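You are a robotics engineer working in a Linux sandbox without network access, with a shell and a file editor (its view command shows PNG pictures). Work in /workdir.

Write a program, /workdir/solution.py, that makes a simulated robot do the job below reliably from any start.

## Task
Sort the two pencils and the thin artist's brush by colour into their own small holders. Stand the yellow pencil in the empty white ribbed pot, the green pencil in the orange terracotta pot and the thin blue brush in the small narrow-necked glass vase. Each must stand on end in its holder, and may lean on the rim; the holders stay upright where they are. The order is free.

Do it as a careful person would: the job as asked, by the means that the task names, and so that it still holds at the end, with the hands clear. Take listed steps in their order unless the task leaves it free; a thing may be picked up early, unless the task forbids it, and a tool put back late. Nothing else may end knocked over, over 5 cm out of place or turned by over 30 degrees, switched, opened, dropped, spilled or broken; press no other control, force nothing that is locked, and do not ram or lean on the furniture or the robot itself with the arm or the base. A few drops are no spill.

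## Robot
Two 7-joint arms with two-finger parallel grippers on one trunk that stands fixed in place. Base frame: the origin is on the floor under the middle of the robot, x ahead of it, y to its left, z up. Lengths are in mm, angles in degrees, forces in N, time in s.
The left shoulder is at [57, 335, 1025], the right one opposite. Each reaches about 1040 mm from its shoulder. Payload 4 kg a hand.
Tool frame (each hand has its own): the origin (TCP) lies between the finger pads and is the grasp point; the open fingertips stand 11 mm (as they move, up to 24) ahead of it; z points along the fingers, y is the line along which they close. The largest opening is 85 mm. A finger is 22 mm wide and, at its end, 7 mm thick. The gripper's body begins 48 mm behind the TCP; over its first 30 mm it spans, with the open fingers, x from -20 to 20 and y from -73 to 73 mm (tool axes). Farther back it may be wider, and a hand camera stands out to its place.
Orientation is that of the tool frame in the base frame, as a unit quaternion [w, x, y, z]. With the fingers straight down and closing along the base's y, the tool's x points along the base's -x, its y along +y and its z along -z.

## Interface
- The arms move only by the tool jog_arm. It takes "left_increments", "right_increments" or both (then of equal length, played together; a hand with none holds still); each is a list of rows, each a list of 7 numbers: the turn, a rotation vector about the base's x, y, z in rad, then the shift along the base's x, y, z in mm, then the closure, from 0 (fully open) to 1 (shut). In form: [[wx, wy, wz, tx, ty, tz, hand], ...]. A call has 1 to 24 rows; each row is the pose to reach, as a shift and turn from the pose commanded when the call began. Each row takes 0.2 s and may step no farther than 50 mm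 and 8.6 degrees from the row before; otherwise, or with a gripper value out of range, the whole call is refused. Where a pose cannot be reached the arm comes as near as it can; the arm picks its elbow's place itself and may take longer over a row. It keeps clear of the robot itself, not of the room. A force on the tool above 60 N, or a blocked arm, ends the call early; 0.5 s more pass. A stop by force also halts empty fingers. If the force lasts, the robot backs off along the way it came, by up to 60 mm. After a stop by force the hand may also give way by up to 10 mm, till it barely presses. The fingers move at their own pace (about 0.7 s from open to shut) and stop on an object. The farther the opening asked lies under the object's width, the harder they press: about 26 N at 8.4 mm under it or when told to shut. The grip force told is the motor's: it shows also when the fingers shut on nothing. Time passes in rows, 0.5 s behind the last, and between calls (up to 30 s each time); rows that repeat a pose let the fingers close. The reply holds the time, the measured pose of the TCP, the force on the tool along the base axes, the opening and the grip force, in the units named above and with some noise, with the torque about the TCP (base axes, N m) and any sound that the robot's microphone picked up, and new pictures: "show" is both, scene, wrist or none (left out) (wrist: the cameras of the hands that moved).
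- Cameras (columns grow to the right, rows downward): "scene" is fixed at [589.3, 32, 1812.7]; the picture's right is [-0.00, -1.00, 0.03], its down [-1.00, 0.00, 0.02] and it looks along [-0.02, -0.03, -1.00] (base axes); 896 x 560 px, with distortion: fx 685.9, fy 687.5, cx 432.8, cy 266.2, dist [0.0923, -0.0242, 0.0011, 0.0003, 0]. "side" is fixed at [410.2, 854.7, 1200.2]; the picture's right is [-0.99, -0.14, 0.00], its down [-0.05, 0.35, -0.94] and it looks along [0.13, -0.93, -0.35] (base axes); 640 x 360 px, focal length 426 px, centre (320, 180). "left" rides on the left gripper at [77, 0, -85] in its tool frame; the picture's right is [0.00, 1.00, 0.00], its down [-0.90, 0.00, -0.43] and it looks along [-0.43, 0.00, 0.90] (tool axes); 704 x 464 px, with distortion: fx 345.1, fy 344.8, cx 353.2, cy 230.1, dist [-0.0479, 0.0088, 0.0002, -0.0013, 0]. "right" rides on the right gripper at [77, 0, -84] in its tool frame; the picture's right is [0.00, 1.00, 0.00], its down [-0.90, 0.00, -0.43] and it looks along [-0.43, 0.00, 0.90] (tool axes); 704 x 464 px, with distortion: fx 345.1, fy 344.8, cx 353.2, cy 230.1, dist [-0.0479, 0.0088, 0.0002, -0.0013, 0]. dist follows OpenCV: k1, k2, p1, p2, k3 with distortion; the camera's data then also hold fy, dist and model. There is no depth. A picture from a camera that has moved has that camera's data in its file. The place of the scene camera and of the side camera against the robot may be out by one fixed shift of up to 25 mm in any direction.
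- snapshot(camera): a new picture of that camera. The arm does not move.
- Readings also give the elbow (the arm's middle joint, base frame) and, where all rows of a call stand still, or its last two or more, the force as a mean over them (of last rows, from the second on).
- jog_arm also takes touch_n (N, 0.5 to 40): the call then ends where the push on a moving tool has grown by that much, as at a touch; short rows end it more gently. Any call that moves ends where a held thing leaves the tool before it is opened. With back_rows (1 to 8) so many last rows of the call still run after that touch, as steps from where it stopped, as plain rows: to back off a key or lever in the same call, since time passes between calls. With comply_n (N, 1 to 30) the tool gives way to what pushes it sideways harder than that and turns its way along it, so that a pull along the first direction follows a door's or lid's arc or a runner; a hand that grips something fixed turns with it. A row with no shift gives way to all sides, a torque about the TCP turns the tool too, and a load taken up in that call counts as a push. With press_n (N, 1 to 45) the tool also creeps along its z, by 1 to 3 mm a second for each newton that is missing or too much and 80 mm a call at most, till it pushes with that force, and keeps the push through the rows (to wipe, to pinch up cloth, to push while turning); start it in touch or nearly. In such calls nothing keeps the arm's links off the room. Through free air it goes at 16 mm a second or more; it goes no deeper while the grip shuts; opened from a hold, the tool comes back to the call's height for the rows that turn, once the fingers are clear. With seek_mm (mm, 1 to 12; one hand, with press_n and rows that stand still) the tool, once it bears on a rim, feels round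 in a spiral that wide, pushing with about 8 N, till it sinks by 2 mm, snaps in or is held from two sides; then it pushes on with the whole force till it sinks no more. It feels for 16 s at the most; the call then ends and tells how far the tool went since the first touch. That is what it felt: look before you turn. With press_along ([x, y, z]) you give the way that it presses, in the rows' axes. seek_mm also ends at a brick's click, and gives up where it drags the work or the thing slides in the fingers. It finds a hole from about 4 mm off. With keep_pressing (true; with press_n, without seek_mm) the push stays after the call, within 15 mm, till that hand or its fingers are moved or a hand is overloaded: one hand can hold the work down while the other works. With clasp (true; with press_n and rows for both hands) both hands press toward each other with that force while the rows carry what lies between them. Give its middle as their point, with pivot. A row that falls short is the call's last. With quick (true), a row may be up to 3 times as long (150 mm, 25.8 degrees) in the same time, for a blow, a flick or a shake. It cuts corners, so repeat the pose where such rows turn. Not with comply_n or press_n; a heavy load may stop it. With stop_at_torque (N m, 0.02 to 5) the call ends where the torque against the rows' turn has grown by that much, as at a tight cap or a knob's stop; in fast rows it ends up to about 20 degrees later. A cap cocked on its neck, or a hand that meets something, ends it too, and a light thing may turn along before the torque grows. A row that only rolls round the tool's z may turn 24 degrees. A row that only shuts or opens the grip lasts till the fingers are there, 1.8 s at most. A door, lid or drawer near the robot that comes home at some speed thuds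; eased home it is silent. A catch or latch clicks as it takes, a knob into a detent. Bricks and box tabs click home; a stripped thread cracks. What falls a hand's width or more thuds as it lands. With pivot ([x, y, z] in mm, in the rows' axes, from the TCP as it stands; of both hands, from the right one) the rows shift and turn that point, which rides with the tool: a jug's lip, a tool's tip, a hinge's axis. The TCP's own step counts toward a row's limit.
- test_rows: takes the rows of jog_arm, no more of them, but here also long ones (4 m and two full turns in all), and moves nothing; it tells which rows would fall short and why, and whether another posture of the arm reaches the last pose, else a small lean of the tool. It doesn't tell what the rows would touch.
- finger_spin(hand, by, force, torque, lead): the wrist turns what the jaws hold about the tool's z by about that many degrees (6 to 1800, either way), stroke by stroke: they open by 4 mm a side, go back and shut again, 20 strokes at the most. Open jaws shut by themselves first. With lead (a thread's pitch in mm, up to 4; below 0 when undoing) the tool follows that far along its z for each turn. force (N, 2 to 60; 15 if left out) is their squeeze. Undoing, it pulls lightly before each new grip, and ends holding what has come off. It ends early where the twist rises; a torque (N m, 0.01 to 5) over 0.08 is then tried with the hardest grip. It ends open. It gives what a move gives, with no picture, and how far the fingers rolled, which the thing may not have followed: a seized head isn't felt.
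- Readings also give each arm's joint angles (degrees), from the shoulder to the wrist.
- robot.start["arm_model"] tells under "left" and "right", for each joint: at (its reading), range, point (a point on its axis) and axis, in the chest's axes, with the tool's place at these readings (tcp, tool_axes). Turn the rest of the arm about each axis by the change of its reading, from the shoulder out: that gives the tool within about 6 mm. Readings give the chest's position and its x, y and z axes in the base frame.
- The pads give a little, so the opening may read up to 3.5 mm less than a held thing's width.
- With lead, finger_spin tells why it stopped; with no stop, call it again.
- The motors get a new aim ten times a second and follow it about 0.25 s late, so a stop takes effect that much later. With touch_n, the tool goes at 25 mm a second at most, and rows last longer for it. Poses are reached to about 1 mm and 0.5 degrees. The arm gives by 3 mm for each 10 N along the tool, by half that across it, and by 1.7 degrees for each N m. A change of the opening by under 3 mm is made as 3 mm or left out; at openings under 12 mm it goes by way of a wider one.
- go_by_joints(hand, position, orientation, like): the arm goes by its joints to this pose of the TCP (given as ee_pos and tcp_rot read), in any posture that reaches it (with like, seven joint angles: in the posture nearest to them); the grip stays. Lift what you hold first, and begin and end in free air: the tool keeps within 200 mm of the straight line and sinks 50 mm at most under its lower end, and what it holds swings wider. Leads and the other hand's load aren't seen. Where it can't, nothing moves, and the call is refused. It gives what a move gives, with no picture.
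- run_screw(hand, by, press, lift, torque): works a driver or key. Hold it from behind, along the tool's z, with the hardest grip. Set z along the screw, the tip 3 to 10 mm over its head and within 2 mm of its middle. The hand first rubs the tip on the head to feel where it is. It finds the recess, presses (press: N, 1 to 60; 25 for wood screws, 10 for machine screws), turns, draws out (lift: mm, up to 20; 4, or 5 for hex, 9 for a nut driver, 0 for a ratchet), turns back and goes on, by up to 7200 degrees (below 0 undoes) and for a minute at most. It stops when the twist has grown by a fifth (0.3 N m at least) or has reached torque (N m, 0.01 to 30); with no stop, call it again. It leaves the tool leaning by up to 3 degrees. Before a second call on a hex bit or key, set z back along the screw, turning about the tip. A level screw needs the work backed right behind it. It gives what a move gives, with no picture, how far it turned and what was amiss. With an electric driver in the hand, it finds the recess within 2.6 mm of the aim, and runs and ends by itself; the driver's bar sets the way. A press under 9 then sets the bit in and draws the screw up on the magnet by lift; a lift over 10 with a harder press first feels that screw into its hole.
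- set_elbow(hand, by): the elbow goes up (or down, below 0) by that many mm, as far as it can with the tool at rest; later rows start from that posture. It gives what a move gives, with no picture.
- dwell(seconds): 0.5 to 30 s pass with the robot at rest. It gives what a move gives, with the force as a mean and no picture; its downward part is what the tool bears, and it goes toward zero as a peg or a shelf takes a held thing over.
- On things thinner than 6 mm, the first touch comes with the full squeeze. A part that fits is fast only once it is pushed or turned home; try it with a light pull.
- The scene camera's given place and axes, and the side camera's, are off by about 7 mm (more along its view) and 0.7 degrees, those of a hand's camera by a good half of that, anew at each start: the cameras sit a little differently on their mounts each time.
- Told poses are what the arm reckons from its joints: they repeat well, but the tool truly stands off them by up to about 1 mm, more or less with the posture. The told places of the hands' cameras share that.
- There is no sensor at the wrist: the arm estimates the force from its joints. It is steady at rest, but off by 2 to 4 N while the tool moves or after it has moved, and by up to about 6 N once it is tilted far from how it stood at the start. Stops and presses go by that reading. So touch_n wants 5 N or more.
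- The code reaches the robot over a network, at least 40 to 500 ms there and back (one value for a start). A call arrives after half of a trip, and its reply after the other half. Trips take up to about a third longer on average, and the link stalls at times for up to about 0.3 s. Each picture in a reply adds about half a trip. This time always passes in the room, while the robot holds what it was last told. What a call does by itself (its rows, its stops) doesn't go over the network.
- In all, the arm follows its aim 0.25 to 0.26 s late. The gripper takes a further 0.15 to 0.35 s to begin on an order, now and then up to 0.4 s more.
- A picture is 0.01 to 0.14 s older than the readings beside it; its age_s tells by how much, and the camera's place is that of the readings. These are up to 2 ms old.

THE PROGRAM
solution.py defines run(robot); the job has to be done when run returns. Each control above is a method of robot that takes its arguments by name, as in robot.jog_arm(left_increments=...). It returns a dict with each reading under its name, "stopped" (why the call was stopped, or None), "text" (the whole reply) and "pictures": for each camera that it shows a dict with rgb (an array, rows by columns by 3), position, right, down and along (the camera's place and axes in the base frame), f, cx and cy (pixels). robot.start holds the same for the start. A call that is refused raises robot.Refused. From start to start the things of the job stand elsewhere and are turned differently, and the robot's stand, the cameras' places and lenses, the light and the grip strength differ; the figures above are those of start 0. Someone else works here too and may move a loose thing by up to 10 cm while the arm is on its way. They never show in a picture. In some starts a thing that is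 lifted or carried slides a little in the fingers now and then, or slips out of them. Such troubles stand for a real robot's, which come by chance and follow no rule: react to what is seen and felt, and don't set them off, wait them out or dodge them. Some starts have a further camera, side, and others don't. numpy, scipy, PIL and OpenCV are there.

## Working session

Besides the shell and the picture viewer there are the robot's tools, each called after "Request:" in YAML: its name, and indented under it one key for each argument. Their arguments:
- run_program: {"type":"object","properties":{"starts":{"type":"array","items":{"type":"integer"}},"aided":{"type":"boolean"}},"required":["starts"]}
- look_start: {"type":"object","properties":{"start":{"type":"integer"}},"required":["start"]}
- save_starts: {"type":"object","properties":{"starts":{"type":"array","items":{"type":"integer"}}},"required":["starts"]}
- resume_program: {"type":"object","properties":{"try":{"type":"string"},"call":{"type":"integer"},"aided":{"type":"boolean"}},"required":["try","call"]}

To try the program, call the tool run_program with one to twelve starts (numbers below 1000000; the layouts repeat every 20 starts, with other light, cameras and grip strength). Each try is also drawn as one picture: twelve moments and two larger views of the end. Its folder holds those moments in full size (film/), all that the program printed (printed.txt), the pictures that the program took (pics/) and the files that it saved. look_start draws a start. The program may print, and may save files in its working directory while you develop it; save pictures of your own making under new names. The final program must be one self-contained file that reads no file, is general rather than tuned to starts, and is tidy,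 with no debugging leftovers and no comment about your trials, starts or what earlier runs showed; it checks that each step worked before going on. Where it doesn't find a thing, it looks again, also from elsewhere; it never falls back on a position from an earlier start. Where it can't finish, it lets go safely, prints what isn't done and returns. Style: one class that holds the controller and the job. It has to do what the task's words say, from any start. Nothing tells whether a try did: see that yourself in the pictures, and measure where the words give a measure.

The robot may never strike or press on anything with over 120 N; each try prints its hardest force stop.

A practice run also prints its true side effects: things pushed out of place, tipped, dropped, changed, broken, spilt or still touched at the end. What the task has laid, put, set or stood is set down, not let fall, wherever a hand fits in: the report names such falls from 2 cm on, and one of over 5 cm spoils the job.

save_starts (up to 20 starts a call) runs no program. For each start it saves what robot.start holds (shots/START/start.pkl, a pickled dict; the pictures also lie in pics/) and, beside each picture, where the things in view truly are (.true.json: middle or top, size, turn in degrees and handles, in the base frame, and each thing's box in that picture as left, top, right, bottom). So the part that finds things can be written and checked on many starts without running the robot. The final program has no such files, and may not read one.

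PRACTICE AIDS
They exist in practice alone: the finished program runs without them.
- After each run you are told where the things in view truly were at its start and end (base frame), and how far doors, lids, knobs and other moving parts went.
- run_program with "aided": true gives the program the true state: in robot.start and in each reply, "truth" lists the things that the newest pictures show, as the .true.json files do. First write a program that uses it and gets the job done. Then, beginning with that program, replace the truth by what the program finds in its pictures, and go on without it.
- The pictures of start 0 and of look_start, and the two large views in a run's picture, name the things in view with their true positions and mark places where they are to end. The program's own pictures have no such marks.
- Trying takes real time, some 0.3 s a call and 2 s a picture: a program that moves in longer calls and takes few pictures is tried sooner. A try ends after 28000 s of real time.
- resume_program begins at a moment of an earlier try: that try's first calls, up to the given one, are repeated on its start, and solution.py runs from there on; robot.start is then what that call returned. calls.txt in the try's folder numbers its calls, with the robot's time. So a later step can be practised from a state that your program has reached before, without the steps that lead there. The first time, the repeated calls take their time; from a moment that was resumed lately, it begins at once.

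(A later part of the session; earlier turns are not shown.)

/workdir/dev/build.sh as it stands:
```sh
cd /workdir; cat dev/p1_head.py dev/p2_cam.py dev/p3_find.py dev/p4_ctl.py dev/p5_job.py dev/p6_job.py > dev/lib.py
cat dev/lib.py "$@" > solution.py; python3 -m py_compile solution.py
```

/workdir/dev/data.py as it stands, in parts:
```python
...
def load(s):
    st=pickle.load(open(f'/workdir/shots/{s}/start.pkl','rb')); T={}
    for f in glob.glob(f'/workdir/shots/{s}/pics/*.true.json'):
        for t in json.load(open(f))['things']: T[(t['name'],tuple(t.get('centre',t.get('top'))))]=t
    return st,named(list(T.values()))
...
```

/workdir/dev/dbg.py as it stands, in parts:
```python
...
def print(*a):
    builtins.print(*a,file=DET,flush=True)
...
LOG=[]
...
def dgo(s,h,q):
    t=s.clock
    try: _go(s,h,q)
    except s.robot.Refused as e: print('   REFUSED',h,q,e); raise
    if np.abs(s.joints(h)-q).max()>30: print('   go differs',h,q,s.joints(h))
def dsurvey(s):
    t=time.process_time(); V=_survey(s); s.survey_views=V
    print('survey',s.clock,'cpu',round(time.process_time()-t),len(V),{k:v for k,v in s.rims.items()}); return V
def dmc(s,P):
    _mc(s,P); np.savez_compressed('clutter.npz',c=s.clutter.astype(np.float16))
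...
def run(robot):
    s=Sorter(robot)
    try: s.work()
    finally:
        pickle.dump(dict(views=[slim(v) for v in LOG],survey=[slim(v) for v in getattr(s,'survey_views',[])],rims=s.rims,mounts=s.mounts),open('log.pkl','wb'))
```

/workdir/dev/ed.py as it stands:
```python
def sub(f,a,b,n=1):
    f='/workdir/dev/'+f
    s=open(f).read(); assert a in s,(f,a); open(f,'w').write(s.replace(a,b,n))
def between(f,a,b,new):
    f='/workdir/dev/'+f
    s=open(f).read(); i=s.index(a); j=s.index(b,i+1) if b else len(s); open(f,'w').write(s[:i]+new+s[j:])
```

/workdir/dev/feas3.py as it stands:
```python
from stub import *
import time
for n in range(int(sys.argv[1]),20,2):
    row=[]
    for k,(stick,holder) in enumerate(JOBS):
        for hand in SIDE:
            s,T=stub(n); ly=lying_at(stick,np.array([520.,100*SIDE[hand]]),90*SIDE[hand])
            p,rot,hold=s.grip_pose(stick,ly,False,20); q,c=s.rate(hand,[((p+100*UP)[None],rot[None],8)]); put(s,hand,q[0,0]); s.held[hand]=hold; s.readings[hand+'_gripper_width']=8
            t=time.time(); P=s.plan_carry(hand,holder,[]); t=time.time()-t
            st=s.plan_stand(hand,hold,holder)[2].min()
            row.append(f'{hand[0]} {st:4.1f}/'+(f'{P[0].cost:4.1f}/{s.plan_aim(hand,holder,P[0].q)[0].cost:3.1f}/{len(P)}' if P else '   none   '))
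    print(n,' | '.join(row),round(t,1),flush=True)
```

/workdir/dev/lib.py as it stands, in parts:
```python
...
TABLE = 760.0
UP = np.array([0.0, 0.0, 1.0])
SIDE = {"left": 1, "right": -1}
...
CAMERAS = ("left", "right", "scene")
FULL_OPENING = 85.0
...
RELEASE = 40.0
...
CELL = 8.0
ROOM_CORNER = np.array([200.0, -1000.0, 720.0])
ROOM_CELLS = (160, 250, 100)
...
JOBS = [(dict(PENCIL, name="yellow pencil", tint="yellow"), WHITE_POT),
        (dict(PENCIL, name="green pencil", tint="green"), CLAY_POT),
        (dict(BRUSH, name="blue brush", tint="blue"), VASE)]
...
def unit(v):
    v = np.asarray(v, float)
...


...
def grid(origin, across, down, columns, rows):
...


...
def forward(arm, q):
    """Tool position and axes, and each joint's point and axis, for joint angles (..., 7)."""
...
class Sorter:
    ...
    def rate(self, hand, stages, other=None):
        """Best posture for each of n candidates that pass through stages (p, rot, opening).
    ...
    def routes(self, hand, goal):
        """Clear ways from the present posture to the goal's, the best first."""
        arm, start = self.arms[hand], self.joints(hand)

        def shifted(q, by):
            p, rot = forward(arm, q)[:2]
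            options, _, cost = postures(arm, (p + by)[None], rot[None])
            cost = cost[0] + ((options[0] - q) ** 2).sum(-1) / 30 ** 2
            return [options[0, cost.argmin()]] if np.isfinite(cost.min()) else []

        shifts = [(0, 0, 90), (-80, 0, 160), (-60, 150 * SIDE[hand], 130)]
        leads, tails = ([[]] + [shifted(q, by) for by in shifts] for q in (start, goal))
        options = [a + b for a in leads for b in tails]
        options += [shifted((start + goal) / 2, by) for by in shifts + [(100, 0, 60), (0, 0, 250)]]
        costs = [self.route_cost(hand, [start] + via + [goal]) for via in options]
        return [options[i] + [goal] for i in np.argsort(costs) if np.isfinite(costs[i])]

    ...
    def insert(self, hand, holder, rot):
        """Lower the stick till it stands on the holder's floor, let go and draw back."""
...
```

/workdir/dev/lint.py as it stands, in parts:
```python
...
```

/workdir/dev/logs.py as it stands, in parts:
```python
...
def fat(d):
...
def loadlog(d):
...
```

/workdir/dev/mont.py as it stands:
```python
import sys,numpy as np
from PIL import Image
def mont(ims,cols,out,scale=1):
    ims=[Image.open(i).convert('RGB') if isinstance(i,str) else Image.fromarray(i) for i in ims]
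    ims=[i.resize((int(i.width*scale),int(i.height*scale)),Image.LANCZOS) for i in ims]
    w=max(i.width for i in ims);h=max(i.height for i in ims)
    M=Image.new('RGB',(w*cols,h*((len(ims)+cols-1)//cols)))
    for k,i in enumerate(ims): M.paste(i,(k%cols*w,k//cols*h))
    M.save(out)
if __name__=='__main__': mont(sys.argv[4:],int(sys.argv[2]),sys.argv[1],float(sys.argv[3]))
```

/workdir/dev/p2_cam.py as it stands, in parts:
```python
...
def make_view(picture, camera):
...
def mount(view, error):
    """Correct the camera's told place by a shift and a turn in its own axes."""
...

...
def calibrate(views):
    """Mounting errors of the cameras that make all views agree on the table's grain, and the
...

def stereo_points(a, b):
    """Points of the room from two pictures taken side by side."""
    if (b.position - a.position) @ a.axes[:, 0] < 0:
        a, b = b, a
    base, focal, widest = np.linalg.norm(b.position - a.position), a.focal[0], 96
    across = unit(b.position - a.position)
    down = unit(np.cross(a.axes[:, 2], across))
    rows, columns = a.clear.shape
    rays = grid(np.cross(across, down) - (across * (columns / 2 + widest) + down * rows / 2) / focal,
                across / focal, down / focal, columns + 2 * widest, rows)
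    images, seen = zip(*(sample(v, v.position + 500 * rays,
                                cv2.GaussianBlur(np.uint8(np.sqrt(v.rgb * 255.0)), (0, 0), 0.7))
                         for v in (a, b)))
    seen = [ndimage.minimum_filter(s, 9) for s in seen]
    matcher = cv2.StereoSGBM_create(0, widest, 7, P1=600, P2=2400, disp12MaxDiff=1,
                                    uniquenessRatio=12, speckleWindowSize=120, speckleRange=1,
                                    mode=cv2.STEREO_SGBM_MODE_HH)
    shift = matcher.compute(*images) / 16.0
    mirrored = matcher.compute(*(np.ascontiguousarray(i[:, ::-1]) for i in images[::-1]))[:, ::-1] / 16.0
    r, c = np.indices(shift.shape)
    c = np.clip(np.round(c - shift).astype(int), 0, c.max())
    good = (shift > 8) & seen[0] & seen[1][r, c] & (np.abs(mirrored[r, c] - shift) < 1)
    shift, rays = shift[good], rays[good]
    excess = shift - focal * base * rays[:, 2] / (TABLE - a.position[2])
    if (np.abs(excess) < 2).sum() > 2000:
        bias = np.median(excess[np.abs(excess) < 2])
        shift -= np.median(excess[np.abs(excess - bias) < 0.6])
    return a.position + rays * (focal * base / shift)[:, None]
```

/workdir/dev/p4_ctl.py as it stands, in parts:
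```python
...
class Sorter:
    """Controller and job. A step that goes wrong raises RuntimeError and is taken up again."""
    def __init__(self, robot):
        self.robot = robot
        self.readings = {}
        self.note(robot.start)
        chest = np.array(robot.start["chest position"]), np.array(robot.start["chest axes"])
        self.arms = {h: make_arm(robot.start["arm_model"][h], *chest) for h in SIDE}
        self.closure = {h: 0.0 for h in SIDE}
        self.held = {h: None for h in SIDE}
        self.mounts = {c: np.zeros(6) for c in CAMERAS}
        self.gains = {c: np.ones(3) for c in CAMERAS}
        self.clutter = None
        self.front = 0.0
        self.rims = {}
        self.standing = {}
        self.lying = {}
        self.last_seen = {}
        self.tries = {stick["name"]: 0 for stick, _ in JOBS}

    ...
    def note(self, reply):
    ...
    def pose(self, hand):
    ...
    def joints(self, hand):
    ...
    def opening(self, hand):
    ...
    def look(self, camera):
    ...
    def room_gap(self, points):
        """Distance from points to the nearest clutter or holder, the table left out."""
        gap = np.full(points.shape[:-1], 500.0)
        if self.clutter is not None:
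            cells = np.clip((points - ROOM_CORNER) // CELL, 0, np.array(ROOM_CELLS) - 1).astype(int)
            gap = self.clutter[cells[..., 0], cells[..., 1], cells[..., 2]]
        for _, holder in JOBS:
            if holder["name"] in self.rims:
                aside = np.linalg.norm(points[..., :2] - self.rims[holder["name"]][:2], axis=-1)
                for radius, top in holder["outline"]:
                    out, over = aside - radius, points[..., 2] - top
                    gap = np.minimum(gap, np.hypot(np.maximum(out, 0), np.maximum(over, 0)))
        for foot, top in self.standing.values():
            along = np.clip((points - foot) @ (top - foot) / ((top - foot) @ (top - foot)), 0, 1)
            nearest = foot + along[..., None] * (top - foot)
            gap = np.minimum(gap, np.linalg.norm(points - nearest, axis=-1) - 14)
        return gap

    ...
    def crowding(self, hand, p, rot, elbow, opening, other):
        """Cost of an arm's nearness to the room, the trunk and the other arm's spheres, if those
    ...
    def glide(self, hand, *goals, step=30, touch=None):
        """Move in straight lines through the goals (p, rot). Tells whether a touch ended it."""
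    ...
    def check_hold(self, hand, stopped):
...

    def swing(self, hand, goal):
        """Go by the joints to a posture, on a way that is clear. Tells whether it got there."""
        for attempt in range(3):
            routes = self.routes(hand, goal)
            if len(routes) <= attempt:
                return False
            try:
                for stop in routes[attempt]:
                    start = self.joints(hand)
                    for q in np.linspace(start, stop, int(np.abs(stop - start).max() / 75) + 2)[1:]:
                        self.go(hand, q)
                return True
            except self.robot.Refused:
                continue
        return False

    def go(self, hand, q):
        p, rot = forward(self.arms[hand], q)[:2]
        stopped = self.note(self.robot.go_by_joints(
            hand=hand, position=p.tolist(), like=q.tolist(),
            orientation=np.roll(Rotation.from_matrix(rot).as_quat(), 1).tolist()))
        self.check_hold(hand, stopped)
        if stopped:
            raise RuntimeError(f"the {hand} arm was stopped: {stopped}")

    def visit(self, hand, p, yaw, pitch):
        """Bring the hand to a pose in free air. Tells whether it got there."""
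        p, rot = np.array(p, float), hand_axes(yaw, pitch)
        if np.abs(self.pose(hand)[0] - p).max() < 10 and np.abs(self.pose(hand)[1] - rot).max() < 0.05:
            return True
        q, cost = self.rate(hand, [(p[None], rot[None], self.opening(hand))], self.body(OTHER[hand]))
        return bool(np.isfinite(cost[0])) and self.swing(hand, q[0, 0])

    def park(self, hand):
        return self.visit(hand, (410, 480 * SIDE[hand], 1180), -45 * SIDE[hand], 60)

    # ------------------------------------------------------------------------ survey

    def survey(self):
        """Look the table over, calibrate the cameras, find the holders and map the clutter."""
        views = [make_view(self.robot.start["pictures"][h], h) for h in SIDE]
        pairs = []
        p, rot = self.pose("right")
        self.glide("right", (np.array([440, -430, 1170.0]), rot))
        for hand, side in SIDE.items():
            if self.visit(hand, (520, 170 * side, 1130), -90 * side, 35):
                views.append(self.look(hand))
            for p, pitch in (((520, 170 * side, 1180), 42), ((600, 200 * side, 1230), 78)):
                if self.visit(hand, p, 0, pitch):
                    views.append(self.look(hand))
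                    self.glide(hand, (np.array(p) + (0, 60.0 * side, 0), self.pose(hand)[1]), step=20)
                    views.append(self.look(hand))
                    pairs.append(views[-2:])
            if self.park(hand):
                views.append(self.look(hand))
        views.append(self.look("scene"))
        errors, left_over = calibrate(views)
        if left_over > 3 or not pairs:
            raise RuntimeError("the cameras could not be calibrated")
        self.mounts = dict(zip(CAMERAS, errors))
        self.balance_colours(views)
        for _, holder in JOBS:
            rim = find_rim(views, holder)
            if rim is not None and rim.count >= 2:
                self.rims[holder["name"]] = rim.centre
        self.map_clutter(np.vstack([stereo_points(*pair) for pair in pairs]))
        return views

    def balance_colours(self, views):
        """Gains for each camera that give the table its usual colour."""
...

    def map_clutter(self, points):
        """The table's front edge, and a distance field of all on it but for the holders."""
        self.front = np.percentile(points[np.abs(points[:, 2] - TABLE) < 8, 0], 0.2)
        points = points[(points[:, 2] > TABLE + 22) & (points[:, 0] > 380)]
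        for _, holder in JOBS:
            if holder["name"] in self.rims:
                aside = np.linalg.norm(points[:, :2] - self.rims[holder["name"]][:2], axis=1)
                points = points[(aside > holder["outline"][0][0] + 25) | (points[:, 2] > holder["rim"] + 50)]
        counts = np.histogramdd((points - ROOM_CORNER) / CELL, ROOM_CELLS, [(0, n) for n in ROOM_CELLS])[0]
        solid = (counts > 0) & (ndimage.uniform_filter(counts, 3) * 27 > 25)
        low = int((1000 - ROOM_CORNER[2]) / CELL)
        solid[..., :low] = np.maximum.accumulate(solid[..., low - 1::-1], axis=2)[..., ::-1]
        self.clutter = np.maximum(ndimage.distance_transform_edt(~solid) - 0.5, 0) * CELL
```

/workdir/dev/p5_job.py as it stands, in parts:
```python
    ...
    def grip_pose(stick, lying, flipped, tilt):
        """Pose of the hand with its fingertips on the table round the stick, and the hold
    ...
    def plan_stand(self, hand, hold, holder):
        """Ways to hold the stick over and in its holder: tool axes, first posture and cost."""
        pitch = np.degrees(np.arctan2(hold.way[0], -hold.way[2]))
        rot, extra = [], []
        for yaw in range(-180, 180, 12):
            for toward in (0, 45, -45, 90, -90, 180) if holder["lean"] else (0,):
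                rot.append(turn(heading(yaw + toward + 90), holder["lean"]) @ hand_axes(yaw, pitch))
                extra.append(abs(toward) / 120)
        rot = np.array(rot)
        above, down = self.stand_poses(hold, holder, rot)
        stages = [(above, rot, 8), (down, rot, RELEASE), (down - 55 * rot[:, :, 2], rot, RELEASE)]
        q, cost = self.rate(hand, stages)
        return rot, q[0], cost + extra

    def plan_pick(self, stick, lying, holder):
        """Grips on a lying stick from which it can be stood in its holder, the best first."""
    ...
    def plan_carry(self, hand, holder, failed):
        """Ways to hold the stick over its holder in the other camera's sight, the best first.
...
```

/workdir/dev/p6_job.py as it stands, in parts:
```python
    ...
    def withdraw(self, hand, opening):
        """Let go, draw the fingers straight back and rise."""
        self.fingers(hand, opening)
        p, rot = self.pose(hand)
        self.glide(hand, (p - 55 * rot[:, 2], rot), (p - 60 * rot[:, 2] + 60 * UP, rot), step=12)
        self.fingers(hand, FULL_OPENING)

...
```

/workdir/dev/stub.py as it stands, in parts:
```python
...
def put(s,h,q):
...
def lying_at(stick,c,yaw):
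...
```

```bash
cd /workdir/dev && python3 - <<'E'
from ed import *
between('p2_cam.py','def stereo_points(a, b):','    images, seen = zip','''def stereo_points(a, b):
    """Points of the room from two pictures taken by one camera that was shifted across its view."""
    base, focal, widest = np.linalg.norm(b.position - a.position), a.focal[0], 96
    across = unit(b.position - a.position)
    down = unit(np.cross(a.axes[:, 2], across))
    columns, rows = (np.abs([across, down] @ a.axes[:, :2]) @ a.clear.shape[::-1]).astype(int)
    rays = grid(np.cross(across, down) - (across * (columns / 2 + widest) + down * rows / 2) / focal,
                across / focal, down / focal, columns + 2 * widest, rows)
''')
between('p4_ctl.py','    def survey(self):','        for _, holder in JOBS:','''    def survey(self):
        """Look the table over, calibrate the cameras, find the holders and map the clutter."""
        views = [make_view(self.robot.start["pictures"][h], h) for h in SIDE]
        triples = []
        p, rot = self.pose("right")
        self.glide("right", (np.array([440, -430, 1170.0]), rot))
        for hand, side in SIDE.items():
            if self.visit(hand, (520, 170 * side, 1130), -90 * side, 35):
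                views.append(self.look(hand))
            for p, pitch in (((520, 170 * side, 1180), 42), ((600, 200 * side, 1230), 78)):
                if self.visit(hand, p, 0, pitch):
                    triples.append(self.look_thrice(hand))
                    views += triples[-1][::2]
            if self.park(hand):
                views.append(self.look(hand))
        views.append(self.look("scene"))
        errors, left_over = calibrate(views)
        if left_over > 3 or not triples:
            raise RuntimeError("the cameras could not be calibrated")
        self.mounts = dict(zip(CAMERAS, errors))
        for _, view, _ in triples:
            mount(view, self.mounts[view.camera])
        self.balance_colours(views)
''')
sub('p4_ctl.py','''        self.map_clutter(np.vstack([stereo_points(*pair) for pair in pairs]))
        return views
''','''        self.map_clutter([stereo_points(*pair) for triple in triples
                          for pair in itertools.combinations(triple, 2)])

    def look_thrice(self, hand):
        """Pictures from the corners of a small triangle that lies across the camera's view."""
        views = [self.look(hand)]
        p, rot = self.pose(hand)
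        for shift in ((-30 * SIDE[hand], -52, 0), (-60 * SIDE[hand], 0, 0)):
            self.glide(hand, (p + views[0].told_axes @ shift, rot), step=20)
            views.append(self.look(hand))
        return views
''')
sub('p4_ctl.py','''    def map_clutter(self, points):
        """The table's front edge, and a distance field of all on it but for the holders."""
''','''    def map_clutter(self, clouds):
        """The table's front edge, and a distance field of all on it but for the holders."""
        points = np.vstack(clouds)
''')
sub('dbg.py','''    t=time.process_time(); V=_survey(s); s.survey_views=V
    print('survey',s.clock,'cpu',round(time.process_time()-t),len(V),{k:v for k,v in s.rims.items()}); return V
''','''    t=time.process_time(); _survey(s)
    for v in LOG: mount(v,s.mounts[v.camera]); v.gain=s.gains[v.camera]
    print('survey',s.clock,'cpu',round(time.process_time()-t),{k:v for k,v in s.rims.items()})
''')
sub('dbg.py','''    if np.abs(s.joints(h)-q).max()>30''','''    FORCES.append(round(float(np.linalg.norm(s.readings[h+'_force'])),1))
    if np.abs(s.joints(h)-q).max()>30''')
sub('dbg.py','LOG=[]','LOG=[]; FORCES=[]')
sub('dbg.py','''    finally:
''','''    finally:
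        print('forces',sorted(FORCES)[-5:])
''')
open('only_survey.py','w').write('''

Sorter.work=Sorter.survey
Sorter.map_clutter=lambda s,c:None
stereo_points=lambda a,b:None
''')
E
sh build.sh dev/dbg.py dev/only_survey.py; cat stub.py
```

```text
import sys,glob; sys.path.insert(0,'/workdir/dev')
from lib import *
import data
np.set_printoptions(suppress=True,linewidth=200,precision=1)
def stub(n):
    st,T=data.load(n); r=Record(start=st); s=Sorter(r)
    f=sorted(glob.glob(f'/workdir/runs/*_start{n}/clutter.npz'))
    if f: s.clutter=np.load(f[-1])['c'].astype(float)
    for k,h in (('white',WHITE_POT),('terracotta',CLAY_POT),('vase',VASE)): s.rims[h['name']]=np.r_[T[k],h['rim']]
    for h in SIDE:
        p=np.array([410,480*SIDE[h],1180.]); rot=hand_axes(-45*SIDE[h],60); q,c=s.rate(h,[(p[None],rot[None],85)]); put(s,h,q[0,0])
    s.front=420 if n in(0,2,3,18) else 375
    return s,T
def put(s,h,q):
    p,rot,pts,_=forward(s.arms[h],q)
    s.readings.update({f'{h}_ee_pos':p,f'{h}_tcp_rot':np.roll(Rotation.from_matrix(rot).as_quat(),1),f'{h}_joint angles':q,f'{h}_elbow':pts[3]})
def lying_at(stick,c,yaw):
    w=heading(yaw); m=np.r_[c[:2],TABLE+stick['radius']]; return Record(way=w,middle=m,blunt=m-w*stick['length']/2)
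```

Request:
run_program:
  starts: [102,109,108,42,15,105]
  aided: true

```text
start 102: the program ran to its end; ended at 73 s after 41 calls; force stops 0; side effects: none; picture: runs/026_start102/film.png
truly, at the start (base frame, mm): pencil middle [641.0, 99.0, 764.0], turned -119.0 degrees; ribbed pot middle [846.0, 71.0, 807.0], turned -91.0 degrees; pencil middle [486.0, -14.0, 764.0], turned 112.0 degrees; spare pot top [680.0, -94.0, 767.0], turned -57.0 degrees; art brush middle [538.0, -224.0, 765.0], turned 95.0 degrees; bud vase top [635.0, -254.0, 772.0], turned 108.0 degrees; bud vase middle [635.0, -254.0, 835.0], turned 108.0 degrees; terracotta pot middle [680.0, -94.0, 809.0], turned -57.0 degrees; small moss ball middle [745.0, 285.0, 850.0], turned -90.0 degrees; moss crumb middle [714.0, 203.0, 763.0], turned -22.0 degrees; moss crumb middle [732.0, 153.0, 764.0], turned -59.0 degrees; moss crumb middle [740.0, 215.0, 764.0], turned 2.0 degrees
truly, at the end (base frame, mm): pencil middle [641.0, 99.0, 764.0], turned -119.0 degrees; ribbed pot middle [846.0, 71.0, 807.0], turned -91.0 degrees; pencil middle [486.0, -14.0, 764.0], turned 112.0 degrees; spare pot top [680.0, -94.0, 767.0], turned -57.0 degrees; art brush middle [538.0, -224.0, 765.0], turned 95.0 degrees; bud vase top [635.0, -254.0, 772.0], turned 108.0 degrees; hand vacuum power button middle [766.0, 483.0, 912.0], slid to -0.0 (shut 0.0, open 2.0)
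truly, parts that move: hand vacuum power button slides from 0 (shut) to 2 (open) mm: -0 at the start, -0 to -0 on the way, -0 at the end

start 109: the program ran to its end; ended at 76 s after 41 calls; force stops 0; side effects: none; picture: runs/026_start109/film.png
truly, at the start (base frame, mm): pencil middle [575.0, 160.0, 764.0], turned 116.0 degrees; ribbed pot middle [965.0, -18.0, 807.0], turned 8.0 degrees; pencil middle [547.0, -18.0, 764.0], turned -180.0 degrees; spare pot top [778.0, 137.0, 767.0], turned -111.0 degrees; art brush middle [541.0, -200.0, 765.0], turned 110.0 degrees; bud vase top [688.0, -15.0, 772.0], turned 74.0 degrees; small moss ball middle [695.0, 335.0, 850.0], turned -90.0 degrees; moss crumb middle [664.0, 253.0, 763.0], turned -22.0 degrees; moss crumb middle [682.0, 203.0, 764.0], turned -59.0 degrees; bud vase middle [688.0, -15.0, 835.0], turned 74.0 degrees; moss crumb middle [690.0, 265.0, 764.0], turned 2.0 degrees; grey pot middle [695.0, 335.0, 791.0], turned -90.0 degrees; rubber stamp middle [675.0, -320.0, 799.0], turned -90.0 degrees; moss crumb middle [720.0, 244.0, 764.0], turned -75.0 degrees
truly, at the end (base frame, mm): pencil middle [575.0, 160.0, 764.0], turned 116.0 degrees; ribbed pot middle [965.0, -18.0, 807.0], turned 8.0 degrees; pencil middle [547.0, -18.0, 764.0], turned -180.0 degrees; spare pot top [778.0, 137.0, 767.0], turned -111.0 degrees; art brush middle [541.0, -200.0, 765.0], turned 110.0 degrees; bud vase top [688.0, -15.0, 772.0], turned 74.0 degrees; hand vacuum power button middle [716.0, 533.0, 912.0], slid to -0.0 (shut 0.0, open 2.0)
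truly, parts that move: hand vacuum power button slides from 0 (shut) to 2 (open) mm: -0 at the start, -0 to -0 on the way, -0 at the end; specimen scale tare button slides from 0 (shut) to 2 (open) mm: -0 at the start, -0 to -0 on the way, -0 at the end

start 108: the program ran to its end; ended at 86 s after 41 calls; force stops 0; side effects: none; picture: runs/026_start108/film.png
truly, at the start (base frame, mm): pencil middle [467.0, 185.0, 764.0], turned 42.0 degrees; ribbed pot middle [719.0, 35.0, 807.0], turned 87.0 degrees; pencil middle [458.0, -3.0, 764.0], turned -108.0 degrees; spare pot top [680.0, -100.0, 767.0], turned -90.0 degrees; art brush middle [570.0, -184.0, 765.0], turned 98.0 degrees; bud vase top [519.0, -469.0, 772.0], turned -50.0 degrees; small moss ball middle [645.0, 285.0, 850.0], turned -90.0 degrees; moss crumb middle [632.0, 153.0, 764.0], turned -59.0 degrees; moss crumb middle [614.0, 203.0, 763.0], turned -22.0 degrees; terracotta pot middle [680.0, -100.0, 809.0], turned -90.0 degrees; moss crumb middle [640.0, 215.0, 764.0], turned 2.0 degrees; moss crumb middle [670.0, 194.0, 764.0], turned -75.0 degrees; grey pot middle [645.0, 285.0, 791.0], turned -90.0 degrees
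truly, at the end (base frame, mm): pencil middle [467.0, 185.0, 764.0], turned 42.0 degrees; ribbed pot middle [719.0, 35.0, 807.0], turned 87.0 degrees; pencil middle [458.0, -3.0, 764.0], turned -108.0 degrees; spare pot top [680.0, -100.0, 767.0], turned -90.0 degrees; art brush middle [570.0, -184.0, 765.0], turned 98.0 degrees; bud vase top [519.0, -469.0, 772.0], turned -50.0 degrees; hand vacuum power button middle [666.0, 483.0, 912.0], slid to -0.0 (shut 0.0, open 2.0); bud vase middle [519.0, -469.0, 835.0], turned -50.0 degrees; hand vacuum middle [660.0, 563.0, 836.0], turned -86.0 degrees; small moss ball middle [645.0, 285.0, 850.0], turned -90.0 degrees
truly, parts that move: hand vacuum power button slides from 0 (shut) to 2 (open) mm: -0 at the start, -0 to -0 on the way, -0 at the end; ink pad lid turns from 0 (shut) to 172 (open) degrees: 172 at the start, 172 to 172 on the way, 172 at the end; specimen scale tare button slides from 0 (shut) to 2 (open) mm: -0 at the start, -0 to -0 on the way, -0 at the end

start 42: the program ran to its end; ended at 67 s after 41 calls; force stops 0; side effects: none; picture: runs/026_start42/film.png
truly, at the start (base frame, mm): pencil middle [641.0, 99.0, 764.0], turned -119.0 degrees; ribbed pot middle [846.0, 71.0, 807.0], turned -91.0 degrees; pencil middle [486.0, -14.0, 764.0], turned 112.0 degrees; spare pot top [680.0, -94.0, 767.0], turned -57.0 degrees; art brush middle [538.0, -224.0, 765.0], turned 95.0 degrees; bud vase top [635.0, -254.0, 772.0], turned 108.0 degrees; small moss ball middle [745.0, 285.0, 850.0], turned -90.0 degrees; moss crumb middle [714.0, 203.0, 763.0], turned -22.0 degrees; bud vase middle [635.0, -254.0, 835.0], turned 108.0 degrees; terracotta pot middle [680.0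, -94.0, 809.0], turned -57.0 degrees; moss crumb middle [732.0, 153.0, 764.0], turned -59.0 degrees; moss crumb middle [740.0, 215.0, 764.0], turned 2.0 degrees; grey pot middle [745.0, 285.0, 791.0], turned -90.0 degrees
truly, at the end (base frame, mm): pencil middle [641.0, 99.0, 764.0], turned -119.0 degrees; ribbed pot middle [846.0, 71.0, 807.0], turned -91.0 degrees; pencil middle [486.0, -14.0, 764.0], turned 112.0 degrees; spare pot top [680.0, -94.0, 767.0], turned -57.0 degrees; art brush middle [538.0, -224.0, 765.0], turned 95.0 degrees; bud vase top [635.0, -254.0, 772.0], turned 108.0 degrees; hand vacuum power button middle [766.0, 483.0, 912.0], slid to -0.0 (shut 0.0, open 2.0)
truly, parts that move: hand vacuum power button slides from 0 (shut) to 2 (open) mm: -0 at the start, -0 to -0 on the way, -0 at the end

start 15: the program ran to its end; ended at 84 s after 41 calls; force stops 0; side effects: none; picture: runs/026_start15/film.png
truly, at the start (base frame, mm): pencil middle [513.0, 162.0, 764.0], turned 12.0 degrees; ribbed pot middle [845.0, 75.0, 807.0], turned 17.0 degrees; pencil middle [493.0, 20.0, 764.0], turned 152.0 degrees; spare pot top [789.0, -75.0, 767.0], turned 93.0 degrees; art brush middle [655.0, -128.0, 765.0], turned -121.0 degrees; bud vase top [656.0, -394.0, 772.0], turned 79.0 degrees; bud vase middle [656.0, -394.0, 835.0], turned 79.0 degrees
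truly, at the end (base frame, mm): pencil middle [513.0, 162.0, 764.0], turned 12.0 degrees; ribbed pot middle [845.0, 75.0, 807.0], turned 17.0 degrees; pencil middle [493.0, 20.0, 764.0], turned 152.0 degrees; spare pot top [789.0, -75.0, 767.0], turned 93.0 degrees; art brush middle [655.0, -128.0, 765.0], turned -121.0 degrees; bud vase top [656.0, -394.0, 772.0], turned 79.0 degrees; hand vacuum power button middle [766.0, 483.0, 912.0], slid to -0.0 (shut 0.0, open 2.0)
truly, parts that move: hand vacuum power button slides from 0 (shut) to 2 (open) mm: -0 at the start, -0 to -0 on the way, -0 at the end

start 105: the program ran to its end; ended at 81 s after 41 calls; force stops 0; side effects: none; picture: runs/026_start105/film.png
truly, at the start (base frame, mm): pencil middle [550.0, 318.0, 764.0], turned 123.0 degrees; ribbed pot middle [797.0, 159.0, 807.0], turned -29.0 degrees; pencil middle [431.0, 125.0, 764.0], turned -79.0 degrees; spare pot top [734.0, -13.0, 767.0], turned -9.0 degrees; art brush middle [378.0, -20.0, 765.0], turned 92.0 degrees; bud vase top [579.0, -124.0, 772.0], turned 117.0 degrees; bud vase middle [579.0, -124.0, 835.0], turned 117.0 degrees; small moss ball middle [695.0, 385.0, 850.0], turned -90.0 degrees; moss crumb middle [664.0, 303.0, 763.0], turned -22.0 degrees; grey pot middle [695.0, 385.0, 791.0], turned -90.0 degrees; moss crumb middle [682.0, 253.0, 764.0], turned -59.0 degrees; moss crumb middle [690.0, 315.0, 764.0], turned 2.0 degrees; rubber stamp middle [675.0, -270.0, 799.0], turned -90.0 degrees; terracotta pot middle [734.0, -13.0, 809.0], turned -9.0 degrees; moss crumb middle [720.0, 294.0, 764.0], turned -75.0 degrees; hand vacuum power button middle [716.0, 583.0, 912.0], slid to -0.0 (shut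 0.0, open 2.0)
truly, at the end (base frame, mm): pencil middle [550.0, 318.0, 764.0], turned 123.0 degrees; ribbed pot middle [797.0, 159.0, 807.0], turned -29.0 degrees; pencil middle [431.0, 125.0, 764.0], turned -79.0 degrees; spare pot top [734.0, -13.0, 767.0], turned -9.0 degrees; art brush middle [378.0, -20.0, 765.0], turned 92.0 degrees; bud vase top [579.0, -124.0, 772.0], turned 117.0 degrees; hand vacuum power button middle [716.0, 583.0, 912.0], slid to -0.0 (shut 0.0, open 2.0); small moss ball middle [695.0, 385.0, 850.0], turned -90.0 degrees
truly, parts that move: hand vacuum power button slides from 0 (shut) to 2 (open) mm: -0 at the start, -0 to -0 on the way, -0 at the end; specimen scale tare button slides from 0 (shut) to 2 (open) mm: -0 at the start, -0 to -0 on the way, -0 at the end
```

```bash
cd /workdir; cat > dev/clouds.py <<'E'
import sys,time; sys.path.insert(0,'/workdir/dev')
from logs import *
for r in sys.argv[1:]:
    L=loadlog(r); V=[v for v in L['views'] if v.tag=='look_thrice']; t=time.time()
    C=[stereo_points(*pr).astype(np.float32) for i in range(0,len(V),3) for pr in itertools.combinations(V[i:i+3],2)]
    print(r,[len(c)//1000 for c in C],round(time.time()-t)); pickle.dump((C,L['rims']),open(f'/tmp/{r}.cl','wb'))
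E
(python3 dev/clouds.py 026_start102 026_start109 026_start108 & python3 dev/clouds.py 026_start42 026_start15 026_start105; wait)
cat > dev/cmap2.py <<'E'
import sys; sys.path.insert(0,'/workdir/dev')
from logs import *
def draw(solid,rims,sc=2.4):
    top=np.where(solid.any(2),720+8*(99-np.argmax(solid[...,::-1],2)),760)
    im=cv2.applyColorMap(np.uint8(np.clip((top-760)/2.2+25*(top>760),0,255)),cv2.COLORMAP_TURBO)[::-1,::-1][15:150,35:215]
    im=cv2.resize(im,None,fx=sc,fy=sc,interpolation=cv2.INTER_NEAREST)
    px=lambda x,y:(int(((1000-y)/8-35)*sc),int(((1480-x)/8-15)*sc))
    for k,v in rims.items(): cv2.circle(im,px(*v[:2]),8,(255,255,255))
    return im
def solids(C,rims,thr):
    S=[]
    for points in C:
        points = points[(points[:, 2] > TABLE + 22) & (points[:, 0] > 380)]
        for _, holder in JOBS:
            aside = np.linalg.norm(points[:, :2] - rims[holder["name"]][:2], axis=1)
            points = points[(aside > holder["outline"][0][0] + 25) | (points[:, 2] > holder["rim"] + 50)]
        counts = np.histogramdd((points - ROOM_CORNER) / CELL, ROOM_CELLS, [(0, n) for n in ROOM_CELLS])[0]
        S.append((counts > 0) & (ndimage.uniform_filter(counts, 3) * 27 > thr))
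    return np.array(S)
if __name__=='__main__':
  rows=[]
  for r in sys.argv[1:]:
    C,rims=pickle.load(open(f'/tmp/{r}.cl','rb')); S=solids(C,rims,15); D=np.array([ndimage.maximum_filter(s,3) for s in S])
    rows.append(np.hstack([draw(S.any(0),rims),draw(S.any(0)&(D.sum(0)>=2),rims),draw(S.any(0)&(D.sum(0)>=3),rims)]))
  cv2.imwrite('/workdir/v.png',np.vstack(rows))
E
python3 dev/cmap2.py 026_start102 026_start109 026_start108 026_start15
```

```text
026_start42 [208, 191, 212, 175, 171, 207, 208, 217, 211, 189, 189, 198] 8
026_start15 [204, 218, 211, 198, 217, 211, 205, 203, 211, 187, 188, 196] 8
026_start105 [202, 207, 210, 168, 166, 187, 202, 213, 206, 170, 169, 197] 8
026_start102 [205, 209, 211, 187, 173, 202, 204, 212, 208, 184, 205, 190] 8
026_start109 [199, 182, 198, 158, 142, 172, 203, 211, 207, 192, 206, 191] 8
026_start108 [199, 204, 208, 149, 145, 171, 204, 213, 206, 192, 184, 192] 8
```

View /workdir/v.png

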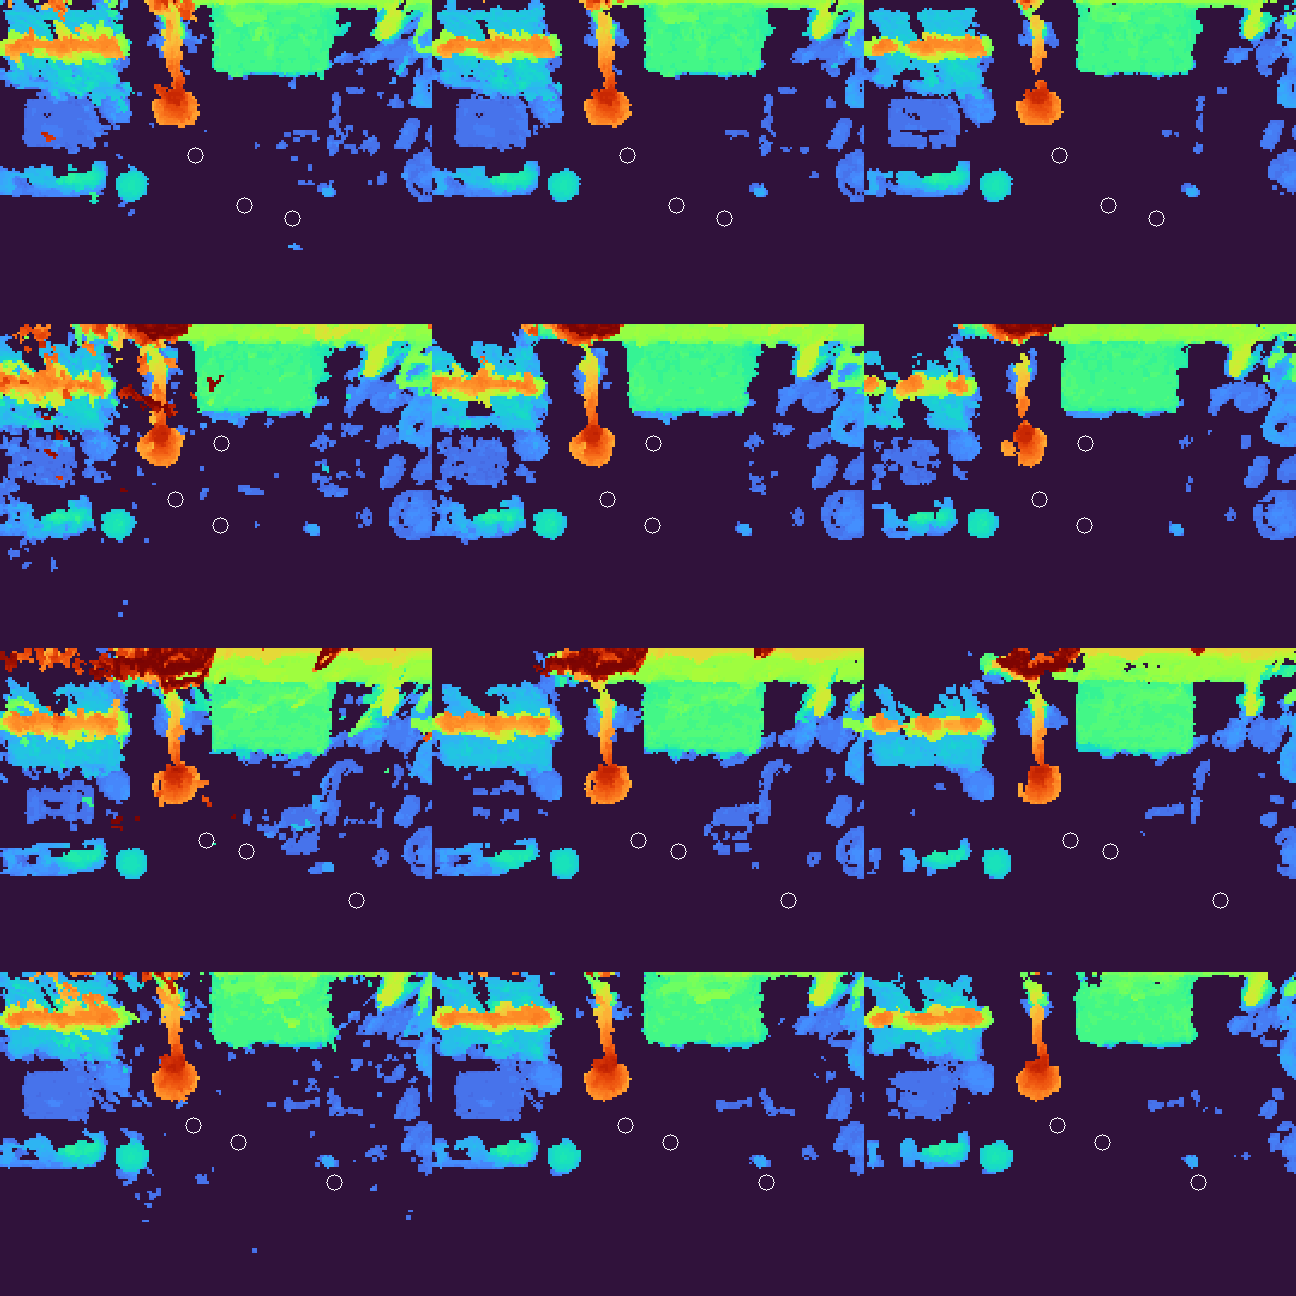

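```bash
cd /workdir/dev && grep -h forces ../runs/026*/detail.txt; python3 - <<'E'
from ed import *
between('p4_ctl.py','    def map_clutter(self, clouds):',None,'''    def map_clutter(self, clouds):
        """The table's front edge, and a distance field of all on it but for the holders.

        A surface counts where two stereo pairs show it. Low things are taken as solid down
        to the table; high ones, whose undersides aren't seen, get a wide berth."""
        points = np.vstack(clouds)
        self.front = np.percentile(points[np.abs(points[:, 2] - TABLE) < 8, 0], 0.2)
        solid, votes = np.zeros(ROOM_CELLS, bool), np.zeros(ROOM_CELLS, int)
        for points in clouds:
            keep = (points[:, 2] > TABLE + 22) & (points[:, 0] > 380)
            for _, holder in JOBS:
                if holder["name"] in self.rims:
                    aside = np.linalg.norm(points[:, :2] - self.rims[holder["name"]][:2], axis=1)
                    keep &= (aside > holder["outline"][0][0] + 25) | (points[:, 2] > holder["rim"] + 50)
            cells = (points[keep] - ROOM_CORNER) / CELL
            counts = np.histogramdd(cells, ROOM_CELLS, [(0, n) for n in ROOM_CELLS])[0]
            surface = (counts > 0) & (ndimage.uniform_filter(counts, 3) * 27 > 15)
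            solid |= surface
            votes += ndimage.maximum_filter(surface, 3)
        solid &= votes >= 2
        high = ROOM_CORNER[2] + CELL * np.arange(ROOM_CELLS[2]) > 1000
        low = np.maximum.accumulate((solid & ~high)[..., ::-1], axis=2)[..., ::-1]
        self.clutter = np.minimum(*(ndimage.distance_transform_edt(~part, CELL) - berth
                                    for part, berth in ((low, 4), (solid & high, 24))))
''')
sub('p4_ctl.py','''        self.held = {h: None for h in SIDE}
''','''        self.held = {h: None for h in SIDE}
        self.trail = {h: [] for h in SIDE}
''')
between('p4_ctl.py','    def swing(self, hand, goal):','    def visit(','''    def swing(self, hand, goal):
        """Go by the joints to a posture, on a way that is clear. Tells whether it got there."""
        self.back_out(hand)
        for attempt in range(3):
            routes = self.routes(hand, goal)
            if len(routes) <= attempt:
                return False
            try:
                for stop in routes[attempt]:
                    start = self.joints(hand)
                    for q in np.linspace(start, stop, int(np.abs(stop - start).max() / 75) + 2)[1:]:
                        self.advance(hand, q)
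                return True
            except self.robot.Refused:
                continue
        return False

    def advance(self, hand, q):
        """One leg of a way. An arm that bears on something after it goes back, and all clutter
        gets a wider berth from then on."""
        start = self.joints(hand)
        self.go(hand, q)
        if np.linalg.norm(self.readings[f"{hand}_force"]) > 15:
            self.go(hand, start)
            if self.clutter is not None:
                self.clutter -= CELL
            raise RuntimeError(f"the {hand} arm has brushed against something")
        self.trail[hand] = self.trail[hand][-2:] + [start]

    def back_out(self, hand):
        """Take an arm that stands too close to something back the way it came."""
        while self.trail[hand]:
            elbow = np.array(self.readings[f"{hand}_elbow"])
            if np.isfinite(self.crowding(hand, *self.pose(hand), elbow, self.opening(hand), None)):
                return
            self.go(hand, self.trail[hand].pop())

    def go(self, hand, q):
        p, rot = forward(self.arms[hand], q)[:2]
        stopped = self.note(self.robot.go_by_joints(
            hand=hand, position=p.tolist(), like=q.tolist(),
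            orientation=np.roll(Rotation.from_matrix(rot).as_quat(), 1).tolist()))
        self.check_hold(hand, stopped)
        if stopped:
            raise RuntimeError(f"the {hand} arm was stopped: {stopped}")

''')
E
cat only_survey.py >/dev/null; sh build.sh dev/dbg.py dev/trace.py; cat feas*.py | grep -c . ; cat data.py | head -30
```

```text
forces [2.7, 3.0, 3.1, 3.8, 3.8]
forces [3.5, 3.5, 3.6, 4.0, 4.7]
forces [3.2, 3.3, 3.5, 3.6, 4.2]
forces [3.1, 3.3, 3.5, 4.0, 6.9]
forces [2.0, 2.5, 2.6, 2.7, 3.3]
forces [2.5, 2.7, 2.8, 3.3, 3.5]
37
import pickle,json,glob,numpy as np
def load(s):
    st=pickle.load(open(f'/workdir/shots/{s}/start.pkl','rb')); T={}
    for f in glob.glob(f'/workdir/shots/{s}/pics/*.true.json'):
        for t in json.load(open(f))['things']: T[(t['name'],tuple(t.get('centre',t.get('top'))))]=t
    return st,named(list(T.values()))
def named(T):
    o={}
    P=sorted([t for t in T if t['name']=='pencil'],key=lambda t:-t['centre'][1])
    if len(P)==2: o['yellow'],o['green']=P
    for t in T:
        if t['name']=='art brush': o['blue']=t
        if t['name']=='ribbed pot': o['white']=np.array(t['centre'][:2])
        if t['name']=='spare pot': o['terracotta']=np.array(t['top'][:2])
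        if t['name']=='bud vase': o['vase']=np.array(t.get('top',t.get('centre'))[:2])
    return o
```

```bash
cd /workdir/dev && python3 - <<'E'
from ed import *
sub('p5_job.py','''        stages = [(above, rot, 8), (down, rot, RELEASE), (down - 55 * rot[:, :, 2], rot, RELEASE)]
        q, cost = self.rate(hand, stages)
''','''        back = down - 55 * rot[:, :, 2]
        q, cost = self.rate(hand, [(above, rot, 8), (down, rot, RELEASE), (back, rot, RELEASE),
                                   (back + 60 * UP, rot, FULL_OPENING)])
''')
sub('p6_job.py','(p - 60 * rot[:, 2] + 60 * UP, rot)','(p - 55 * rot[:, 2] + 60 * UP, rot)')
sub('stub.py','''    f=sorted(glob.glob(f'/workdir/runs/*_start{n}/clutter.npz'))
    if f: s.clutter=np.load(f[-1])['c'].astype(float)
''','''    C,rims=pickle.load(open('/tmp/026_start102.cl','rb')); d=offset(n)
    s.rims={k:v+d for k,v in rims.items()}; s.map_clutter([c+d for c in C]); s.d=d
''')
sub('stub.py','''    s.front=420 if n in(0,2,3,18) else 375
''','')
sub('stub.py','def stub(n):','''import pickle,json
def items(n):
    return {t['name']:np.array(t['centre']) for f in glob.glob(f'/workdir/shots/{n}/pics/*.true.json') for t in json.load(open(f))['things'] if 'centre' in t and t['name'] in('small moss ball','hand vacuum power button','rubber stamp','grey pot','ink pad','hand vacuum','specimen scale')}
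def offset(n):
    a,b=items(2),items(n); a.update({'rubber stamp':np.array([725,-370,799]),'hand vacuum power button':np.array([766,483,912])})
    D=[b[k]-a[k] for k in a if k in b]; return np.round(np.median(D,0)/50)*50*(1,1,0) if D else np.zeros(3)
def stub(n):''')
open('feas4.py','w').write('''from stub import *
for n in range(int(sys.argv[1]),20,2):
    row=[]; s,T=stub(n); home=dict(s.readings)
    for stick,holder in JOBS:
        s.readings=dict(home); s.held={h:None for h in SIDE}
        t=T[stick['tint']]; ly=lying_at(stick,np.array(t['centre']),[v for k,v in t.items() if 'turn' in k or 'yaw' in k][0])
        P=s.plan_pick(stick,ly,holder)
        if not P: row.append('  no direct  '); continue
        b=P[0]; hand=b.hand; p,rot,hold=s.grip_pose(stick,ly,b.flipped,b.tilt); put(s,hand,b.hover); s.held[hand]=hold; s.readings[hand+'_gripper_width']=8
        K=s.plan_carry(hand,holder,[]); R=[len(s.routes(hand,k.q)) for k in K[:3]]
        row.append(f'{hand[0]}{int(b.flipped)} {b.cost:4.1f} carry {K[0].cost if K else 99:4.1f} {R}')
    print(n,s.d[:2],round(s.front),' | '.join(row),flush=True)
''')
E
sh build.sh dev/dbg.py dev/trace.py; (python3 feas4.py 0 > /tmp/f0 & python3 feas4.py 1 > /tmp/f1; wait); cat /tmp/f0 /tmp/f1 | sort -n
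```

```text
0 [ 0. 50.] 429 l0  1.1 carry  2.0 [15, 16, 17] | r0  0.7 carry  2.2 [17, 18, 15] | r0  6.5 carry  6.5 [21, 19, 21]
1 [-50.  50.] 379 r0  1.1 carry  2.2 [18, 18, 16] | l0  0.9 carry  1.9 [17, 20, 18] | r0  3.4 carry  4.3 [21, 17, 20]
2 [0. 0.] 429 l0  1.3 carry  2.2 [18, 18, 17] | r0  0.9 carry  2.0 [16, 21, 18] | r0  2.8 carry  4.5 [21, 21, 20]
3 [  0. 100.] 429 l0  0.7 carry  2.0 [16, 12, 14] | l0  0.9 carry  2.2 [17, 20, 17] | l0  4.3 carry  3.6 [21, 21, 21]
4 [-50.   0.] 379 l0  0.6 carry  1.7 [15, 17, 10] | r0  1.0 carry  2.1 [21, 20, 18] | r0  3.3 carry  5.5 [8, 20, 11]
5 [-50. 100.] 379 l0  0.9 carry  1.9 [19, 14, 13] | l0  0.9 carry  2.2 [18, 15, 20] | r0  2.9 carry  4.9 [21, 21, 21]
6 [-50.  50.] 379 r0  1.0 carry  2.5 [18, 19, 19] | l0  1.0 carry  2.2 [15, 18, 20] | l0  3.3 carry  4.0 [21, 21, 18]
7 [-50.  50.] 379 l0  1.2 carry  2.2 [15, 8, 15] | l0  0.9 carry  2.2 [15, 18, 21] | r0  3.8 carry  6.0 [21, 17, 21]
8 [-100.    0.] 329 l0  4.3 carry  2.6 [17, 13, 20] | l0  0.9 carry  2.1 [19, 21, 21] |   no direct  
9 [-50.  50.] 379 l0  2.3 carry  3.3 [9, 1, 1] | l0  1.2 carry  2.1 [19, 19, 20] | r0  2.7 carry  3.6 [19, 20, 21]
10 [-50. 100.] 379 l0  4.0 carry  3.7 [11, 1, 7] | r0  0.7 carry  2.2 [17, 15, 16] | l0  4.7 carry  5.0 [19, 13, 21]
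11 [-50.  50.] 379 r0  1.2 carry  2.2 [18, 15, 21] | r0  0.9 carry  1.9 [17, 21, 17] | r0  3.2 carry  6.1 [21, 21, 21]
12 [-50. 100.] 379 l0  5.2 carry  2.9 [11, 17, 13] | l0  1.2 carry  2.0 [15, 16, 20] | l0  3.2 carry  4.1 [21, 19, 17]
13 [-50.  50.] 379 l0  1.4 carry  2.4 [18, 16, 13] | l0  1.1 carry  2.0 [20, 21, 19] | l0  2.8 carry  4.0 [17, 20, 14]
14 [0. 0.] 429 l0  1.0 carry  2.0 [20, 19, 17] | r0  1.4 carry  2.4 [13, 16, 18] | r0  2.9 carry  5.6 [16, 19, 15]
15 [0. 0.] 429 l0  1.0 carry  1.9 [12, 6, 20] | r0  1.0 carry  2.3 [20, 19, 20] | r0  2.5 carry  4.8 [20, 19, 20]
16 [-50. 100.] 379 l0  1.9 carry  2.8 [13, 20, 13] | l0  1.2 carry  2.0 [15, 18, 2] | r0  3.1 carry  5.4 [16, 21, 18]
17 [-100.    0.] 329 l0  0.6 carry  1.7 [15, 21, 20] | r0  1.4 carry  2.5 [16, 16, 18] | r0  4.1 carry  5.8 [17, 19, 19]
18 [0. 0.] 429 l0  2.1 carry  4.3 [17, 3, 17] | l0  0.9 carry  2.4 [20, 15, 17] | r0  8.8 carry  6.0 [14, 21, 20]
19 [-50.   0.] 379 l1  6.0 carry  3.0 [13, 13, 0] | r0  1.2 carry  2.0 [19, 19, 20] | r0  4.0 carry  5.2 [19, 21, 16]
```

```bash
cd /workdir/dev && python3 - <<'E'
from ed import *
sub('p4_ctl.py','''shifts = [(0, 0, 90), (-80, 0, 160), (-60, 150 * SIDE[hand], 130)]''','''shifts = [(0, 0, 90), (-80, 0, 160), (-60, 150 * SIDE[hand], 130), (-140, -50 * SIDE[hand], 20)]''')
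E
sh build.sh dev/dbg.py dev/trace.py; python3 lint.py lib.py; cat > brief.sh <<'E'
for d in "$@"; do for e in /workdir/runs/$d; do echo "## $(basename $e) $(grep -c 'pick (' $e/detail.txt) picks, $(grep forces $e/detail.txt | sed 's/.*, /maxF /;s/]//'), refused $(grep -c REFUSED $e/detail.txt)"; grep -h "again\|differs\|Not done\|STOP" $e/detail.txt | grep -v "left the tool" | cut -c1-130 | sort | uniq -c; done; done
E
```

```text
unused def __init__
```

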